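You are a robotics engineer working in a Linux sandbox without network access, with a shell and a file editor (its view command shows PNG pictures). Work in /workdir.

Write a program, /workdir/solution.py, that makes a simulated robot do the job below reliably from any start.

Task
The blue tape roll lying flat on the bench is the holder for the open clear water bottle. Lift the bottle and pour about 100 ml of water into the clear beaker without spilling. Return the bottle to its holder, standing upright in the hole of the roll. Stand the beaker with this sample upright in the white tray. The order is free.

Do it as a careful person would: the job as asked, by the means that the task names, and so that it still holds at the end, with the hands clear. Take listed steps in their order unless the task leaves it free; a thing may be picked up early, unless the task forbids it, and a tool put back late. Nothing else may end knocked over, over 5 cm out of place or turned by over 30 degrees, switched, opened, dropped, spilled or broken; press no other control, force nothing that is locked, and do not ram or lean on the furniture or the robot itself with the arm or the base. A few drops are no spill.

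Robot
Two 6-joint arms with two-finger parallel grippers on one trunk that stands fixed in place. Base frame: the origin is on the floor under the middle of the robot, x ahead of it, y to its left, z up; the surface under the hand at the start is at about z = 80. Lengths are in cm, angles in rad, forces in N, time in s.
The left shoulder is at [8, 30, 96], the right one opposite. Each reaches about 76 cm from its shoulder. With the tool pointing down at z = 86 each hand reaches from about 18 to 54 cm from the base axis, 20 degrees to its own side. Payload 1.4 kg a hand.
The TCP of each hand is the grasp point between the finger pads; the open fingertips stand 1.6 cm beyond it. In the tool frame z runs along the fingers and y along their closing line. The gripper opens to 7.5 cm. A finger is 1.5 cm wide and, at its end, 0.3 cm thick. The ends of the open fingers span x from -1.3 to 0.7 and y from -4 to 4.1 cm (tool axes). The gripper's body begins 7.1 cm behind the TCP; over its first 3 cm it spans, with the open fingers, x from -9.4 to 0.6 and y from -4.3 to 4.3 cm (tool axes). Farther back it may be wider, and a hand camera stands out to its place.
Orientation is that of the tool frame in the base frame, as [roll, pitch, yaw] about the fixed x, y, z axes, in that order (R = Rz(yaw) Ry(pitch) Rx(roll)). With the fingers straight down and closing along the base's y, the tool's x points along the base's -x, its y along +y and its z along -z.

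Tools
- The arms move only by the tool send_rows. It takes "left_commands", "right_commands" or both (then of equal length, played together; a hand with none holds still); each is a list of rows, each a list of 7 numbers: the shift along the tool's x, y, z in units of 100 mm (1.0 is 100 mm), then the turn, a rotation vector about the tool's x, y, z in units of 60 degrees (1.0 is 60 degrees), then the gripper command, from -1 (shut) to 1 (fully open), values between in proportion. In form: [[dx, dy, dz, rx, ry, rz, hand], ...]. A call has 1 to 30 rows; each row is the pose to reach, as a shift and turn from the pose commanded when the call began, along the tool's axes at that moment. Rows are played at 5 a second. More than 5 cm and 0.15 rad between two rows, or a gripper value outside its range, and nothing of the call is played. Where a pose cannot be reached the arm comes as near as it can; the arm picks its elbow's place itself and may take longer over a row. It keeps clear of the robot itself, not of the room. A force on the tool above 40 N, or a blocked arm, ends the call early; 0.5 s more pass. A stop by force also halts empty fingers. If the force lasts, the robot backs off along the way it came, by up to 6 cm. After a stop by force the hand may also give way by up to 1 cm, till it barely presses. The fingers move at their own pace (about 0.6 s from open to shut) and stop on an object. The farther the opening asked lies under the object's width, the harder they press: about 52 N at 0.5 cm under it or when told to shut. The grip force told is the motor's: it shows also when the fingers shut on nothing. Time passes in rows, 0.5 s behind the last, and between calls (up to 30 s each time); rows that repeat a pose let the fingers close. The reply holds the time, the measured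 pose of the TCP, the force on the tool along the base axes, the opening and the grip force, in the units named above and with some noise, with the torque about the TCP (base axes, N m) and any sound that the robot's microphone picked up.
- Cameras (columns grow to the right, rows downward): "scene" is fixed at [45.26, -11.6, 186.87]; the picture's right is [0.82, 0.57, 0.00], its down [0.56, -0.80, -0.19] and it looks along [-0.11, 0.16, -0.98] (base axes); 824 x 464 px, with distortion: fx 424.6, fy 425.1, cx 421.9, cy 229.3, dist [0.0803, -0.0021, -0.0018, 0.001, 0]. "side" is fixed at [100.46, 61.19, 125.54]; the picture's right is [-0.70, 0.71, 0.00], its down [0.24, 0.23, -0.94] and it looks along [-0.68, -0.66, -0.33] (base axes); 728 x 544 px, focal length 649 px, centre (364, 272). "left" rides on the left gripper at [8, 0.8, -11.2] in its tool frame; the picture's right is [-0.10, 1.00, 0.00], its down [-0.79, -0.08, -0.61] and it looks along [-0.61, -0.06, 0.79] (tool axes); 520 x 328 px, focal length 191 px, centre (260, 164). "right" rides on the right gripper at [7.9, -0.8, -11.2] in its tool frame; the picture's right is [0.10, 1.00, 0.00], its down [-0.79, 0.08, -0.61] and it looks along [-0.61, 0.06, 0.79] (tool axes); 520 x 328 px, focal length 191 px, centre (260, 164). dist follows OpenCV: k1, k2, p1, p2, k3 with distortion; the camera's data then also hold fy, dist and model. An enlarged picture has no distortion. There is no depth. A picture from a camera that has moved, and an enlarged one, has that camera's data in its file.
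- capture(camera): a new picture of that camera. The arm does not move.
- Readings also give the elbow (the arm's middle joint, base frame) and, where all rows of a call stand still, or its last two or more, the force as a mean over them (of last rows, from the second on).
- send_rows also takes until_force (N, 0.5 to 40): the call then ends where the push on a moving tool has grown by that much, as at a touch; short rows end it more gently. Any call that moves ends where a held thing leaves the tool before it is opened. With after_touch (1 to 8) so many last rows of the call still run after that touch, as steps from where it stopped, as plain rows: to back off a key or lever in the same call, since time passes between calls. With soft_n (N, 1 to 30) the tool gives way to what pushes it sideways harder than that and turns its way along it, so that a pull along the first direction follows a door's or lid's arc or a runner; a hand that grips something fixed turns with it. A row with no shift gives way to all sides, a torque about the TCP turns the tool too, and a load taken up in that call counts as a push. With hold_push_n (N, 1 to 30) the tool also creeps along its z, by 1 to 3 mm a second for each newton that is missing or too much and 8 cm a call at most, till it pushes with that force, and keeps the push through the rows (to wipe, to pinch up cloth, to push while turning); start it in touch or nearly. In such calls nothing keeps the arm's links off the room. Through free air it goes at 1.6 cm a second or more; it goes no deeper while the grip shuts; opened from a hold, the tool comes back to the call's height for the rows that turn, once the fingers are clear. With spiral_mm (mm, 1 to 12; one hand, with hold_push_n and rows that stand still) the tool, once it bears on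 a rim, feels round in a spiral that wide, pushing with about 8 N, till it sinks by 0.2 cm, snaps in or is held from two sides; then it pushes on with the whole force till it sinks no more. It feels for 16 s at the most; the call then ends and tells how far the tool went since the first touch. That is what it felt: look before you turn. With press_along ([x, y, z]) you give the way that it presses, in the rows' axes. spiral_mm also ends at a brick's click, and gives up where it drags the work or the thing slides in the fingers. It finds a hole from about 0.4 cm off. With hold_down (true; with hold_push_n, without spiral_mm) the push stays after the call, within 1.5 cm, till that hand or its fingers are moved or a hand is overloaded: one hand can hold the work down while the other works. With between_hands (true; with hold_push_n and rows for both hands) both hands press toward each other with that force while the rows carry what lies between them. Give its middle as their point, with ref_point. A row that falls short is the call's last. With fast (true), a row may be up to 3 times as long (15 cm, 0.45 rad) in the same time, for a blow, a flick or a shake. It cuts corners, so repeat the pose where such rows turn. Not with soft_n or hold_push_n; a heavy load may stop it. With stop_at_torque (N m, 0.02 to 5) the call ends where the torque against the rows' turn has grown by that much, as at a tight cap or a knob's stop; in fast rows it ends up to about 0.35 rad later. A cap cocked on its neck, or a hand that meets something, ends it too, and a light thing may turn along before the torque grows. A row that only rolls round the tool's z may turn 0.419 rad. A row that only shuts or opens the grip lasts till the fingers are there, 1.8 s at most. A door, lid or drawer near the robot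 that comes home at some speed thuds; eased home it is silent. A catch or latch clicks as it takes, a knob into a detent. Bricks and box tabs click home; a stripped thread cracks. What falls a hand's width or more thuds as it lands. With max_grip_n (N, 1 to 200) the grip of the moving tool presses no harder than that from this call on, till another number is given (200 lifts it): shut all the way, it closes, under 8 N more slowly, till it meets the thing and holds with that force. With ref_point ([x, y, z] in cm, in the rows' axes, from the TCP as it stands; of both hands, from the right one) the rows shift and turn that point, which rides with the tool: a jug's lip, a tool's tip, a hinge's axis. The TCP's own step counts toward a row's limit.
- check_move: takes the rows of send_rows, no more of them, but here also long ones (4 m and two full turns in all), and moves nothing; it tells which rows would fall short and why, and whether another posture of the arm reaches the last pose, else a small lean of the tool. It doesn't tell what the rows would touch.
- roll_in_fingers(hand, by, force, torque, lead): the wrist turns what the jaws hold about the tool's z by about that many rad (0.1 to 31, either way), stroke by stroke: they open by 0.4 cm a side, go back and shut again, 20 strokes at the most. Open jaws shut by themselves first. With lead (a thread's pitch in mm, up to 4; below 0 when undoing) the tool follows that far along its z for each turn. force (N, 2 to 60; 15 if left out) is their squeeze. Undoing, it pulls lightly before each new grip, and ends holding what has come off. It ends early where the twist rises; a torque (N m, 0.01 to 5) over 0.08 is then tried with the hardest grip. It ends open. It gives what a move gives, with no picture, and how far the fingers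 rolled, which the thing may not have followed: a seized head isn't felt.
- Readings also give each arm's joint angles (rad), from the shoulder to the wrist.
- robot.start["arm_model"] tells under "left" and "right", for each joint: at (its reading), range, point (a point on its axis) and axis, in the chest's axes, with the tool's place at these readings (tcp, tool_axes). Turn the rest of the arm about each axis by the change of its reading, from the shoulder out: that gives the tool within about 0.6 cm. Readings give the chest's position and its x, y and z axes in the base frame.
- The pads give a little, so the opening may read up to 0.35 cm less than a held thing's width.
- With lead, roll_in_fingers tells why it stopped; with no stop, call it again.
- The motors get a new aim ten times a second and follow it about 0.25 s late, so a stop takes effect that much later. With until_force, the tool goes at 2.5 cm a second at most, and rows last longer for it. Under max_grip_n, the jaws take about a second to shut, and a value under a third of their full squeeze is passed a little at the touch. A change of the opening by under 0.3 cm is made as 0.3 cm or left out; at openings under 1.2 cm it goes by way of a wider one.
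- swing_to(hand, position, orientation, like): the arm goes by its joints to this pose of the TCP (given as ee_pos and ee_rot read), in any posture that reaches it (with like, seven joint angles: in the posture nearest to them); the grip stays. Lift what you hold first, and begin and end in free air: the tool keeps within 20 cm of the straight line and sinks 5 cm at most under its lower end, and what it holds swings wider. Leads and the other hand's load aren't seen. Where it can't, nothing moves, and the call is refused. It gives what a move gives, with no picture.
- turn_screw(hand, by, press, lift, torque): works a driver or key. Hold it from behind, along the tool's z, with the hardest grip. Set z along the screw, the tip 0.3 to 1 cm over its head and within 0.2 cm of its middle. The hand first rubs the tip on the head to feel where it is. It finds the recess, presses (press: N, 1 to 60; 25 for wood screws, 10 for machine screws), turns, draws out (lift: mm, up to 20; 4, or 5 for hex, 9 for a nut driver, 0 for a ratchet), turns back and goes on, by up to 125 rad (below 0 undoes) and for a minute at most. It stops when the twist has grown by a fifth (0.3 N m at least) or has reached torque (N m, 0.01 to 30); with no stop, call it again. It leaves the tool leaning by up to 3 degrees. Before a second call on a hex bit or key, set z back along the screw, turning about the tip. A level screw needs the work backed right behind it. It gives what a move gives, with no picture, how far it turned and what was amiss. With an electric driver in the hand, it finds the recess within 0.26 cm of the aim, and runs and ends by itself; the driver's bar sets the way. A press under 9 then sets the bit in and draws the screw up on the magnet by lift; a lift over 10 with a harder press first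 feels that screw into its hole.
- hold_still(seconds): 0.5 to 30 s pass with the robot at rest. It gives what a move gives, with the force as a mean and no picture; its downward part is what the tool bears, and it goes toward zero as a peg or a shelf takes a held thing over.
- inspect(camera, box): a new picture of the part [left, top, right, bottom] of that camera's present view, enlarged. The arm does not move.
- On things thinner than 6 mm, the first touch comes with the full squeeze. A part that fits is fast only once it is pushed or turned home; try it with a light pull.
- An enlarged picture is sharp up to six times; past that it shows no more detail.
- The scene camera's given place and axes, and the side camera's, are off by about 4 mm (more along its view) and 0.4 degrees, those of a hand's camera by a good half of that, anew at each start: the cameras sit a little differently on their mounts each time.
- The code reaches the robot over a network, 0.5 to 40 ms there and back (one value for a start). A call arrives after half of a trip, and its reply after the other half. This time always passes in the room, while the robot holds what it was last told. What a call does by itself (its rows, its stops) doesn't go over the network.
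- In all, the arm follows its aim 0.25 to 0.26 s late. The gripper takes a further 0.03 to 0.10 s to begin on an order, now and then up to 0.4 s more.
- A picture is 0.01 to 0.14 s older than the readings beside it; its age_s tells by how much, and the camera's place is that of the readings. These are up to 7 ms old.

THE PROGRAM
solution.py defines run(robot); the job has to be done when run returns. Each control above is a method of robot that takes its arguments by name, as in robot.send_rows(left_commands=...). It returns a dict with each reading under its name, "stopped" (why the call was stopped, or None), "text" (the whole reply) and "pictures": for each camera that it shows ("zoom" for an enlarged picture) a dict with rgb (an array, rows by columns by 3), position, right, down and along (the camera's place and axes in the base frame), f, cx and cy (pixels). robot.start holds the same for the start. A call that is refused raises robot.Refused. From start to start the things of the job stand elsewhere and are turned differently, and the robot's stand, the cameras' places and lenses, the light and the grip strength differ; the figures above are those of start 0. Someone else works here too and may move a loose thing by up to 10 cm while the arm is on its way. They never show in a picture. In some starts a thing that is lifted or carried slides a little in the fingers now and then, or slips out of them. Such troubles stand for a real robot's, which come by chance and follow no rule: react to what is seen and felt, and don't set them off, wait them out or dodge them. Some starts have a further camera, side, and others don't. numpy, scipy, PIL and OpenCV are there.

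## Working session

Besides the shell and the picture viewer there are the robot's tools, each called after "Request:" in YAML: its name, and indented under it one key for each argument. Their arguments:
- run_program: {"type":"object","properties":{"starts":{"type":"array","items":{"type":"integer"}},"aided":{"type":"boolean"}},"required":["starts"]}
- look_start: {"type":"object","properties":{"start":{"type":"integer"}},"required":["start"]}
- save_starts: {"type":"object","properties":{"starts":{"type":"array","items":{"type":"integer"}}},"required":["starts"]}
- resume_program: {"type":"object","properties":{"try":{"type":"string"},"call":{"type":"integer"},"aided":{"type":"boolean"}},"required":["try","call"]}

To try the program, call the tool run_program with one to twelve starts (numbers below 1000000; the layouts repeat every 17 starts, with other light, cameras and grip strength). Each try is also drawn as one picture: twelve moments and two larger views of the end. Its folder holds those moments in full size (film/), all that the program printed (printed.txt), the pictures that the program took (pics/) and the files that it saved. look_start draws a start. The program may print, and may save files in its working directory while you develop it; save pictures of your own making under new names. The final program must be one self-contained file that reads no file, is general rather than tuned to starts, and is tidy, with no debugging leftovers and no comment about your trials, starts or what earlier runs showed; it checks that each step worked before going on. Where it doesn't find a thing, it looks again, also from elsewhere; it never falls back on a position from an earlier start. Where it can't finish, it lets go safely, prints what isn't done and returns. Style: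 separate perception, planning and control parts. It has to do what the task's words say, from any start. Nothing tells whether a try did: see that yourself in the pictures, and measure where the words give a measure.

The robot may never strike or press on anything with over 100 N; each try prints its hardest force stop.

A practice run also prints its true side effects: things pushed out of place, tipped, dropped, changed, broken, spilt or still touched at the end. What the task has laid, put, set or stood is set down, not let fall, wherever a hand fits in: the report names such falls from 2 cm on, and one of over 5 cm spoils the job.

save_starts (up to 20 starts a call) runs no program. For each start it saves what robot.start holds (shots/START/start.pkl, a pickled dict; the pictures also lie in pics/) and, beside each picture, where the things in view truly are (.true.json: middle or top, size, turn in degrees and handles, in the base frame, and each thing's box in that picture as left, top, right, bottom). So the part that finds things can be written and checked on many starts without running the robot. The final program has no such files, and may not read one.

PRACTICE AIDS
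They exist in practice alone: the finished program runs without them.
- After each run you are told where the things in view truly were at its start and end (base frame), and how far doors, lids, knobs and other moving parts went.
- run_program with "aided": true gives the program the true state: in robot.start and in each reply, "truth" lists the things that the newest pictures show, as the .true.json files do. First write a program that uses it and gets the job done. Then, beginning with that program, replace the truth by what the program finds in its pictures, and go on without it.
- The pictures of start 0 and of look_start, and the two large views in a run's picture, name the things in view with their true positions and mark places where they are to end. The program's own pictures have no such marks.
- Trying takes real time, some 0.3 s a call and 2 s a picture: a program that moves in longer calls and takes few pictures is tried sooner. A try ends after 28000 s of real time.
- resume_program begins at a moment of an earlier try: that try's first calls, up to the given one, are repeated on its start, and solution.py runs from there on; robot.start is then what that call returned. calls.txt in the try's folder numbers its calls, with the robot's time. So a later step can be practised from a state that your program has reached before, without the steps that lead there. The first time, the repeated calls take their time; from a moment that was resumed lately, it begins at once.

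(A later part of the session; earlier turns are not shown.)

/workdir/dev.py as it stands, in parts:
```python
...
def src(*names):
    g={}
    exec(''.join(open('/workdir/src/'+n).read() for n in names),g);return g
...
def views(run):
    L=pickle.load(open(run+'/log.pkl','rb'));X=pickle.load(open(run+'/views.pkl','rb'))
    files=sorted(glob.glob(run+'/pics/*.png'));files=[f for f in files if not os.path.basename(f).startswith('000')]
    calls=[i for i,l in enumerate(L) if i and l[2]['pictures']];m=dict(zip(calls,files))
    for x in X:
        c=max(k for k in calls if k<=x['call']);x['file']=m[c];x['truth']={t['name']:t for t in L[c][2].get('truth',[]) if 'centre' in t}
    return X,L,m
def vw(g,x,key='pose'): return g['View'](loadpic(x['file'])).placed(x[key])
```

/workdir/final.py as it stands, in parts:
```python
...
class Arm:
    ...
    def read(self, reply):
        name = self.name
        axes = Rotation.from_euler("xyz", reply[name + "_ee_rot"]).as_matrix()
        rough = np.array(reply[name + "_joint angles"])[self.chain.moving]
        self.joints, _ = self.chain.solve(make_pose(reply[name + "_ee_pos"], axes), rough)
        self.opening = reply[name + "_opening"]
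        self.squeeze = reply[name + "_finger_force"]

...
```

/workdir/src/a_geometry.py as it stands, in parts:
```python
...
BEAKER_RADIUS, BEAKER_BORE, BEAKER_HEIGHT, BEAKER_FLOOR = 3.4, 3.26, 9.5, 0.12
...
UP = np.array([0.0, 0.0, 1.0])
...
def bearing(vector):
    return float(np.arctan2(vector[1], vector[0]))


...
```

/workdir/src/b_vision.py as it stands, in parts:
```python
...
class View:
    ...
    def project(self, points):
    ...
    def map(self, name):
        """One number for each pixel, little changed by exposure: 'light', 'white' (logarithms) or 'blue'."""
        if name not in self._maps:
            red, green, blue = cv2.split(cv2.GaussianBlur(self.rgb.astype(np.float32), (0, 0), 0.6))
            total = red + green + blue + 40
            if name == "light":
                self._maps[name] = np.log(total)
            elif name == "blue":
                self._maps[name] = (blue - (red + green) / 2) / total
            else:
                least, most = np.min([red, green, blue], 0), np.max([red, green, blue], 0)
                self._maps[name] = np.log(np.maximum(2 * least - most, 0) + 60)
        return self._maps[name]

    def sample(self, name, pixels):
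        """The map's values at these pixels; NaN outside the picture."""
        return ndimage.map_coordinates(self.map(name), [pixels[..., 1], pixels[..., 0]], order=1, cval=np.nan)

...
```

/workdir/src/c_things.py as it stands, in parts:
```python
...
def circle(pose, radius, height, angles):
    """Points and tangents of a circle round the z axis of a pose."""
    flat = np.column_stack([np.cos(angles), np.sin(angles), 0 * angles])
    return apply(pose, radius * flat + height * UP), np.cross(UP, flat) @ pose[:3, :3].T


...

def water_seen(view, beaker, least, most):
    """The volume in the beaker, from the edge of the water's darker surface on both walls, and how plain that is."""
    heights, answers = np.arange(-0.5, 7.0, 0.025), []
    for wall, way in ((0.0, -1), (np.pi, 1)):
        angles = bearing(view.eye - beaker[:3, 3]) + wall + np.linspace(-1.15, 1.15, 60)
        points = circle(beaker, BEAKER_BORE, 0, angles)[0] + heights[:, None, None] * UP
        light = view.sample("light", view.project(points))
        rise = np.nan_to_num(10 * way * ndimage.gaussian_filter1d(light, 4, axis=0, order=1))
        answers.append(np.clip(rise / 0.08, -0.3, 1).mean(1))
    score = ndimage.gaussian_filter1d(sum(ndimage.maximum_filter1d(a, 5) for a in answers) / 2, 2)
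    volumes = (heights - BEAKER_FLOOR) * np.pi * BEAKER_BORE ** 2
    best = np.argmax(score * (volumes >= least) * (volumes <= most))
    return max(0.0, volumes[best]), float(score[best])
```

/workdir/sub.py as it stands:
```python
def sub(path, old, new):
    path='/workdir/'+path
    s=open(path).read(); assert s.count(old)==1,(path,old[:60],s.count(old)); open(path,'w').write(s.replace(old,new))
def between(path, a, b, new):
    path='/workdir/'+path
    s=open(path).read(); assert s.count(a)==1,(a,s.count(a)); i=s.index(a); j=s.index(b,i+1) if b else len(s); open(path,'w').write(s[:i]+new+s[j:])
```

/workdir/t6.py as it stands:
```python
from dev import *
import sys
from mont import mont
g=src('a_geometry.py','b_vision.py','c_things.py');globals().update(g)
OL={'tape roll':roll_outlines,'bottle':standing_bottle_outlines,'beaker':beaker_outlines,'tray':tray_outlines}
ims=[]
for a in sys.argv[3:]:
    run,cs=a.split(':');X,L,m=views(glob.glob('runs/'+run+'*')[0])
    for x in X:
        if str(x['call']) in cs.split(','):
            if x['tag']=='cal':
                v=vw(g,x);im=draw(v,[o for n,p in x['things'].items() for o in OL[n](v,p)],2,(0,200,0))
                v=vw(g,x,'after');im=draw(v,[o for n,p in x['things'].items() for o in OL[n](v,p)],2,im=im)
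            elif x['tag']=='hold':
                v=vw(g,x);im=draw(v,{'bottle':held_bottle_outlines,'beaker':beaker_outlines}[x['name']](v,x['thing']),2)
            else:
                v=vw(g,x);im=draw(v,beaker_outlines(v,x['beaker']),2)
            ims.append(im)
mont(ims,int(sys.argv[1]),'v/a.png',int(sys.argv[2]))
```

View /workdir/v/a.png

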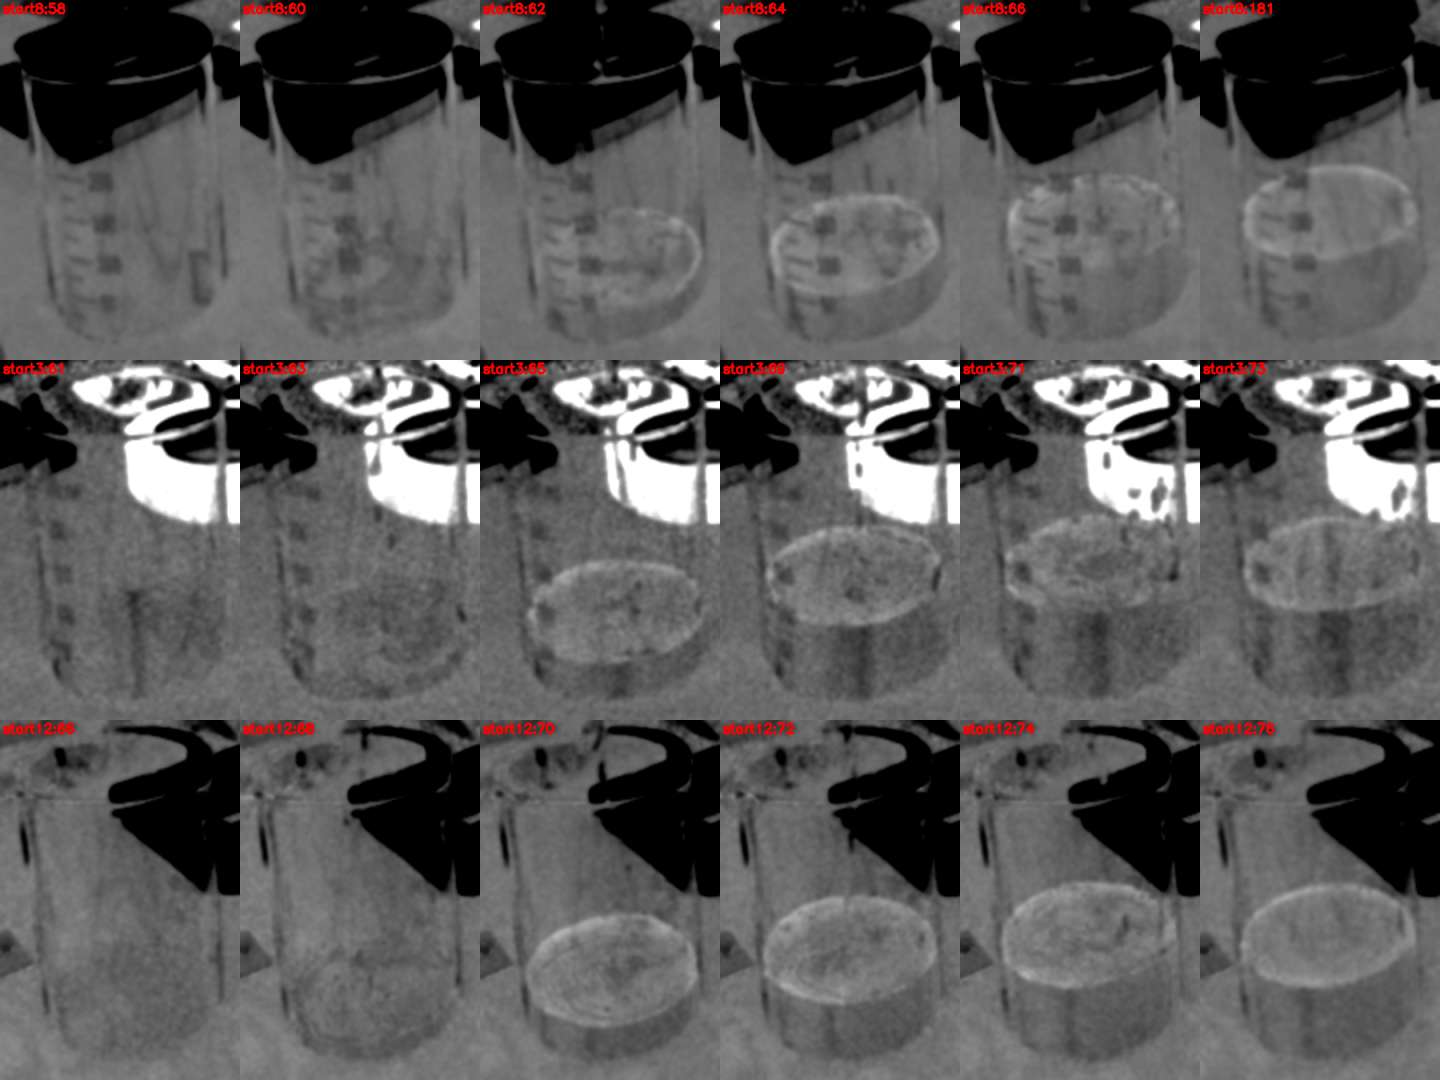

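```bash
cd /workdir && cat > t14.py <<'EOF'
from dev import *
import sys
g=src('a_geometry.py','b_vision.py','c_things.py');globals().update(g)
H=np.arange(-0.5,7.0,0.025);VOL=(H-BEAKER_FLOOR)*np.pi*BEAKER_BORE**2
def prof(v,beaker,name,sig,con):
    out=[]
    for wall,way in ((0,-1),(np.pi,1)):
        ang=bearing(v.eye-beaker[:3,3])+wall+np.linspace(-1.15,1.15,60)
        p=circle(beaker,BEAKER_BORE,0,ang)[0]+H[:,None,None]*UP
        l=v.sample(name,v.project(p))
        rise=np.nan_to_num(2.5*sig*way*ndimage.gaussian_filter(l,(sig,1.0 if name=='red' else 0),order=(1,0)))
        out.append(np.clip(rise/con,-.3,1).mean(1))
    return out
def comb(a,slosh=False):
    if not slosh: return ndimage.gaussian_filter1d(sum(ndimage.maximum_filter1d(x,5) for x in a)/2,2)
    return np.max([(np.roll(a[0],t)+np.roll(a[1],-t))/2*(1-.0015*t*t) for t in range(-10,11)],0)
def top2(s,hi=175):
    s=np.where(VOL<hi,s,-1);b=np.argmax(s);s2=np.where(abs(VOL-VOL[b])>20,s,-1);c=np.argmax(s2)
    return f'{VOL[b]:4.0f} {s[b]:.2f} ({VOL[c]:4.0f} {s2[c]:.2f})'
for run in sys.argv[1:]:
    X,L,m=views(run);W=[x for x in X if x['tag']=='water'];last=None
    for k,x in enumerate(W):
        v=vw(g,x);f=cv2.GaussianBlur(v.rgb.astype(np.float32),(0,0),0.6)+10
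        v._maps['red']=np.log(2*f[...,0]/(f[...,1]+f[...,2]))
        a=prof(v,x['beaker'],'light',4,.08);t=prof(v,x['beaker'],'red',6,.04)
        both=[(p+q)/2 for p,q in zip(a,t)]
        vol=VOL[np.argmax(comb(a)*(VOL<175))]
        if last is not None and abs(vol-last)<2 and k<len(W)-1: continue
        last=vol
        print(run[5:],x['call'],'| L',top2(comb(a)),'| T',top2(comb(t)),'| B',top2(comb(both)),'| Bs',top2(comb(both,1)))
EOF
python3 t14.py runs/010_start1 runs/012_start1 runs/013_start2 runs/014_start*
```

```text
010_start1 42 | L   -9 0.68 (  11 0.26) | T  141 0.09 (  94 0.08) | B   -9 0.29 (  11 0.11) | Bs  -10 0.30 (  10 0.11)
010_start1 46 | L   -7 0.67 (  14 0.23) | T  143 0.11 (  89 0.08) | B   -8 0.27 (  12 0.11) | Bs   -9 0.30 (  11 0.11)
010_start1 60 | L   -9 0.51 (  12 0.32) | T   87 0.11 ( 141 0.10) | B  -10 0.17 (  14 0.16) | Bs   -9 0.21 (  13 0.16)
010_start1 62 | L   27 0.47 ( -16 0.32) | T   29 0.26 (  94 0.06) | B   27 0.36 (  47 0.12) | Bs   27 0.36 (  -8 0.16)
010_start1 64 | L   58 0.70 ( -15 0.35) | T   59 0.71 ( 145 0.09) | B   58 0.70 ( -15 0.14) | Bs   57 0.74 ( -20 0.16)
010_start1 66 | L   86 0.68 ( -14 0.42) | T   86 0.61 ( 142 0.10) | B   86 0.64 ( -14 0.18) | Bs   86 0.72 ( 106 0.19)
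010_start1 68 | L  101 0.68 ( -13 0.39) | T  103 0.52 ( 123 0.12) | B  102 0.60 ( -14 0.13) | Bs  102 0.67 ( -19 0.16)
010_start1 70 | L   99 0.91 ( -14 0.39) | T  100 0.74 ( 175 0.05) | B  100 0.82 ( -15 0.14) | Bs   99 0.83 ( -19 0.18)
012_start1 56 | L   -7 0.72 (  13 0.23) | T   91 0.06 (  24 0.05) | B   -8 0.31 (  12 0.11) | Bs   -8 0.32 (  12 0.10)
012_start1 105 | L    9 0.89 ( -12 0.36) | T    9 0.85 ( 135 0.07) | B    9 0.86 (  49 0.08) | Bs    9 0.87 ( -19 0.19)
012_start1 135 | L   29 0.53 (  -6 0.37) | T   29 0.42 (  70 0.07) | B   29 0.48 ( -10 0.14) | Bs   29 0.48 (  -7 0.19)
013_start2 37 | L  -12 0.60 (   8 0.23) | T  159 0.20 ( 133 0.12) | B  -13 0.25 ( 175 0.16) | Bs  -17 0.34 ( 175 0.18)
013_start2 55 | L   25 0.39 ( -15 0.34) | T  159 0.21 ( 135 0.19) | B   25 0.24 ( 175 0.19) | Bs  -21 0.30 (  25 0.25)
013_start2 57 | L   36 0.65 (  56 0.30) | T   36 0.67 ( 155 0.31) | B   36 0.66 (  56 0.16) | Bs   36 0.66 ( -21 0.34)
013_start2 59 | L   70 0.54 ( -14 0.25) | T   69 0.55 ( 154 0.35) | B   69 0.54 ( 175 0.20) | Bs   69 0.54 ( -21 0.32)
013_start2 61 | L   94 0.73 ( -16 0.33) | T   94 0.62 ( 157 0.29) | B   94 0.67 ( 164 0.21) | Bs   93 0.68 ( -21 0.33)
013_start2 63 | L  103 0.76 ( -17 0.31) | T  102 0.55 ( 158 0.29) | B  102 0.65 ( 175 0.21) | Bs  103 0.65 ( -21 0.33)
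013_start2 65 | L  106 0.91 ( -14 0.32) | T  106 0.67 ( 155 0.25) | B  106 0.79 ( 175 0.20) | Bs  106 0.81 ( -21 0.31)
014_start1 37 | L  -10 0.76 (  10 0.25) | T  137 0.10 (  85 0.08) | B  -11 0.32 (   9 0.11) | Bs  -11 0.32 (   9 0.11)
014_start1 59 | L   39 0.76 ( -12 0.29) | T   39 0.66 (  86 0.11) | B   39 0.71 (  87 0.13) | Bs   39 0.74 ( -21 0.17)
014_start1 61 | L   69 0.58 ( -12 0.35) | T   67 0.56 (  87 0.08) | B   68 0.57 ( -13 0.13) | Bs   68 0.58 ( -21 0.17)
014_start1 63 | L   91 0.68 ( -15 0.42) | T   90 0.52 ( 175 0.10) | B   91 0.60 ( -16 0.18) | Bs   91 0.61 ( -16 0.19)
014_start1 65 | L  103 0.63 ( -15 0.37) | T  101 0.52 ( 175 0.10) | B  102 0.57 ( -16 0.13) | Bs  103 0.57 ( -21 0.16)
014_start1 67 | L  102 0.97 ( -15 0.35) | T  102 0.66 ( 135 0.06) | B  102 0.81 ( -16 0.12) | Bs  101 0.82 ( -21 0.17)
014_start12 48 | L   -7 0.51 (  13 0.26) | T  147 0.24 ( 127 0.20) | B   -7 0.20 ( 174 0.14) | Bs  -21 0.21 (   1 0.17)
014_start12 68 | L   25 0.39 ( -15 0.33) | T  154 0.23 ( 130 0.22) | B   24 0.21 ( 130 0.18) | Bs   24 0.21 ( -21 0.18)
014_start12 70 | L   43 0.63 (   5 0.43) | T   42 0.68 ( 147 0.27) | B   42 0.66 ( 153 0.21) | Bs   42 0.72 ( 151 0.21)
014_start12 72 | L   73 0.39 ( -15 0.26) | T   72 0.62 ( 155 0.26) | B   72 0.50 ( 165 0.20) | Bs   72 0.62 ( 155 0.21)
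014_start12 74 | L   96 0.43 ( -16 0.39) | T   94 0.56 ( 149 0.24) | B   95 0.49 ( 167 0.21) | Bs   93 0.59 ( 167 0.22)
014_start12 76 | L   92 0.67 ( -17 0.23) | T   91 0.79 ( 156 0.25) | B   91 0.72 ( 145 0.19) | Bs   91 0.74 ( 145 0.19)
014_start3 43 | L  -10 0.53 ( 175 0.31) | T   96 0.05 ( 151 0.03) | B  -12 0.21 ( 175 0.16) | Bs  -21 0.22 ( 175 0.15)
014_start3 63 | L   10 0.36 ( -12 0.27) | T   13 0.15 ( 169 0.08) | B   11 0.25 ( 170 0.14) | Bs   11 0.26 ( -21 0.17)
014_start3 65 | L   40 0.58 ( 175 0.24) | T   41 0.64 ( 158 0.07) | B   41 0.61 ( 175 0.12) | Bs   41 0.61 ( -21 0.17)
014_start3 67 | L   70 0.53 ( -15 0.27) | T   70 0.53 ( 103 0.09) | B   70 0.53 ( 175 0.16) | Bs   70 0.53 ( -21 0.19)
014_start3 69 | L   92 0.43 ( -15 0.31) | T   94 0.64 ( 160 0.08) | B   93 0.53 ( 175 0.12) | Bs   94 0.54 ( -21 0.17)
014_start3 71 | L  106 0.44 ( -16 0.38) | T  105 0.41 ( 144 0.12) | B  105 0.42 ( 175 0.18) | Bs  105 0.43 ( 175 0.19)
014_start3 73 | L  105 0.71 ( -14 0.22) | T  105 0.52 ( 157 0.09) | B  105 0.62 (  45 0.10) | Bs  105 0.63 ( -21 0.15)
014_start8 42 | L   -9 0.52 (  11 0.17) | T  157 0.34 ( 122 0.25) | B   -8 0.25 ( 157 0.24) | Bs  -17 0.26 ( 156 0.24)
014_start8 54 | L  -12 0.54 (   8 0.20) | T  155 0.34 ( 175 0.25) | B  -12 0.25 ( 157 0.23) | Bs  -17 0.26 ( 159 0.23)
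014_start8 62 | L   29 0.43 ( -13 0.30) | T  162 0.32 (  27 0.28) | B   29 0.35 ( 158 0.20) | Bs   29 0.35 ( 152 0.23)
014_start8 64 | L   54 0.63 ( -15 0.35) | T   51 0.63 ( 152 0.39) | B   53 0.60 ( 160 0.29) | Bs   53 0.60 ( 160 0.29)
014_start8 89 | L   89 0.71 ( -15 0.22) | T   88 0.56 ( 159 0.39) | B   89 0.63 ( 160 0.29) | Bs   89 0.67 ( 160 0.29)
014_start8 177 | L   93 0.73 ( -15 0.32) | T   94 0.60 ( 156 0.36) | B   94 0.66 ( 159 0.29) | Bs   94 0.69 ( 165 0.30)
014_start8 179 | L   96 0.75 ( -15 0.31) | T   96 0.69 ( 154 0.39) | B   96 0.72 ( 156 0.28) | Bs   96 0.74 ( 155 0.28)
014_start8 181 | L   96 0.69 ( -15 0.25) | T   94 0.62 ( 156 0.38) | B   95 0.65 ( 163 0.24) | Bs   95 0.71 ( 158 0.25)
```

```bash
cd /workdir && python3 - <<'EOF'
s=open('t14.py').read()
s=s.replace("def top2(s,hi=175):\n    s=np.where(VOL<hi,s,-1)","def comb2(a,w):\n    return np.max([((1-w)*np.maximum(np.roll(a[0],t),np.roll(a[1],-t))+w*np.minimum(np.roll(a[0],t),np.roll(a[1],-t)))*(1-.0015*t*t) for t in range(-10,11)],0)\ndef top2(s,hi=175):\n    s=np.where((VOL<hi)&(VOL>3),s,-1)")
s=s[:s.index("        print(run[5:]")]+"        print(run[5:],x['call'],'| Bs',top2(comb(both,1)),'| .75',top2(comb2(both,.75)),'| min',top2(comb2(both,1)),'| near',top2(both[0]))\n"
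open('t14.py','w').write(s)
EOF
python3 t14.py runs/013_start2 runs/014_start{3,8,12}
```

```text
013_start2 37 | Bs  175 0.18 (   4 0.16) | .75    4 0.13 ( 174 0.08) | min    4 0.12 (  39 0.03) | near    9 0.06 (  39 0.03)
013_start2 55 | Bs   25 0.25 ( 175 0.18) | .75   25 0.22 ( 146 0.14) | min   24 0.20 ( 146 0.14) | near   26 0.29 ( 137 0.18)
013_start2 57 | Bs   36 0.66 ( 160 0.19) | .75   36 0.60 ( 159 0.15) | min   36 0.53 ( 153 0.12) | near   36 0.53 (  56 0.25)
013_start2 59 | Bs   69 0.54 ( 155 0.19) | .75   71 0.44 ( 153 0.16) | min   74 0.34 ( 150 0.14) | near   74 0.34 ( 147 0.14)
013_start2 61 | Bs   93 0.68 ( 163 0.21) | .75   93 0.59 ( 163 0.16) | min   93 0.49 ( 161 0.10) | near   93 0.49 ( 113 0.15)
013_start2 63 | Bs  103 0.65 ( 171 0.19) | .75  102 0.63 ( 171 0.14) | min  102 0.60 ( 175 0.09) | near  102 0.60 ( 123 0.09)
013_start2 65 | Bs  106 0.81 ( 175 0.18) | .75  106 0.79 ( 175 0.11) | min  107 0.77 ( 145 0.09) | near  109 0.78 ( 140 0.09)
014_start3 43 | Bs  175 0.15 (   4 0.11) | .75  175 0.14 (   4 0.09) | min  175 0.14 (   4 0.09) | near  175 0.20 (  94 0.08)
014_start3 63 | Bs   11 0.26 ( 170 0.14) | .75   11 0.25 ( 170 0.14) | min   10 0.25 ( 170 0.13) | near   12 0.27 (  53 0.19)
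014_start3 65 | Bs   41 0.61 ( 175 0.11) | .75   40 0.57 (  60 0.11) | min   40 0.53 ( 175 0.11) | near   40 0.53 ( 122 0.16)
014_start3 67 | Bs   70 0.53 ( 175 0.15) | .75   70 0.52 ( 145 0.11) | min   70 0.51 ( 145 0.11) | near   70 0.51 ( 105 0.30)
014_start3 69 | Bs   94 0.54 (  39 0.15) | .75   94 0.52 (  39 0.10) | min   93 0.51 ( 173 0.09) | near   93 0.51 ( 159 0.18)
014_start3 71 | Bs  105 0.43 ( 175 0.19) | .75  105 0.41 ( 175 0.19) | min  105 0.39 ( 175 0.18) | near  106 0.47 ( 172 0.22)
014_start3 73 | Bs  105 0.63 (  46 0.11) | .75  105 0.55 ( 149 0.09) | min  102 0.48 ( 150 0.08) | near  106 0.78 ( 158 0.10)
014_start8 42 | Bs  156 0.24 (   4 0.13) | .75  156 0.12 (   4 0.09) | min    4 0.08 ( 106 0.06) | near  102 0.06 (  15 0.05)
014_start8 54 | Bs  159 0.23 (   4 0.13) | .75  158 0.11 (   4 0.11) | min    4 0.10 ( 109 0.06) | near  102 0.07 (  15 0.05)
014_start8 62 | Bs   29 0.35 ( 152 0.23) | .75   29 0.33 ( 112 0.16) | min   29 0.31 ( 112 0.16) | near   29 0.31 ( 102 0.21)
014_start8 64 | Bs   53 0.60 ( 160 0.29) | .75   54 0.59 ( 160 0.19) | min   54 0.58 ( 149 0.10) | near   54 0.58 (  99 0.12)
014_start8 89 | Bs   89 0.67 ( 160 0.29) | .75   89 0.61 ( 160 0.18) | min   90 0.56 (   6 0.08) | near   91 0.57 (  51 0.11)
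014_start8 177 | Bs   94 0.69 ( 165 0.30) | .75   94 0.64 ( 166 0.21) | min   92 0.59 ( 112 0.15) | near   91 0.59 ( 171 0.13)
014_start8 179 | Bs   96 0.74 ( 155 0.28) | .75   96 0.69 ( 155 0.20) | min   95 0.65 ( 115 0.12) | near   94 0.65 ( 153 0.11)
014_start8 181 | Bs   95 0.71 ( 158 0.25) | .75   96 0.68 ( 155 0.16) | min   97 0.66 (  55 0.09) | near   99 0.66 (  54 0.09)
014_start12 48 | Bs    4 0.15 ( 174 0.14) | .75    4 0.15 ( 174 0.07) | min    4 0.14 (  24 0.05) | near   18 0.06 (  68 0.05)
014_start12 68 | Bs   24 0.21 ( 130 0.18) | .75   24 0.18 ( 130 0.16) | min   27 0.14 ( 130 0.14) | near   23 0.28 ( 130 0.14)
014_start12 70 | Bs   42 0.72 ( 151 0.21) | .75   41 0.67 ( 127 0.18) | min   40 0.64 ( 123 0.17) | near   38 0.64 ( 123 0.17)
014_start12 72 | Bs   72 0.62 ( 155 0.21) | .75   72 0.62 ( 165 0.16) | min   72 0.61 (   4 0.13) | near   66 0.65 (   6 0.13)
014_start12 74 | Bs   93 0.59 ( 167 0.22) | .75   93 0.53 ( 167 0.18) | min   91 0.49 ( 166 0.15) | near   87 0.50 ( 166 0.15)
014_start12 76 | Bs   91 0.74 ( 145 0.19) | .75   91 0.70 ( 145 0.13) | min   89 0.67 (  15 0.10) | near   89 0.67 (   6 0.12)
```

```bash
cd /workdir && python3 - <<'EOF'
from sub import *
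between('src/c_things.py','def water_seen',None,'''def water_seen(view, beaker, least, most):
    """The volume in the beaker, if it shows between these bounds, else None.

    The water's surface is darker and less red than what lies round it. Its edge is sought on the near and the far
    wall at once, and may slosh up on the one as it goes down on the other.
    """
    heights = np.arange(-0.5, 7.0, 0.025)

    def edge(wall, way):
        angles = bearing(view.eye - beaker[:3, 3]) + wall + np.linspace(-1.15, 1.15, 60)
        pixels = view.project(circle(beaker, BEAKER_BORE, 0, angles)[0] + heights[:, None, None] * UP)
        rises = [2.5 * blur * way * ndimage.gaussian_filter(view.sample(name, pixels), (blur, 0.7), order=(1, 0)) / contrast
                 for name, blur, contrast in (("light", 4, 0.08), ("red", 6, 0.04))]
        return np.clip(np.nan_to_num(rises), -0.3, 1).mean((0, 2))

    near, far = edge(0.0, -1), edge(np.pi, 1)
    score = np.max([(0.6 * np.roll(near, slosh) + 0.4 * np.minimum(np.roll(far, -slosh), np.roll(near, slosh) + 0.15))
                    * (1 - 0.0015 * slosh ** 2) for slosh in range(-10, 11)], 0)
    volumes = (heights - BEAKER_FLOOR) * np.pi * BEAKER_BORE ** 2
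    score[(volumes < max(least, 5)) | (volumes > most)] = 0
    return volumes[np.argmax(score)] if score.max() > 0.3 else None
''')
sub('src/b_vision.py',"""'light', 'white' (logarithms) or 'blue'.""","""'blue', or the logarithms 'light', 'red', 'white'.""")
sub('src/b_vision.py','''            elif name == "blue":''','''            elif name == "red":
                self._maps[name] = np.log((2 * red + 20) / (green + blue + 20))
            elif name == "blue":''')
EOF
python3 t6.py 4 470 014_start1:87,93,97,103,110 014_start3:99,101,109 014_start12:106,112 014_start8:219,224
```

```text
(no output)
```

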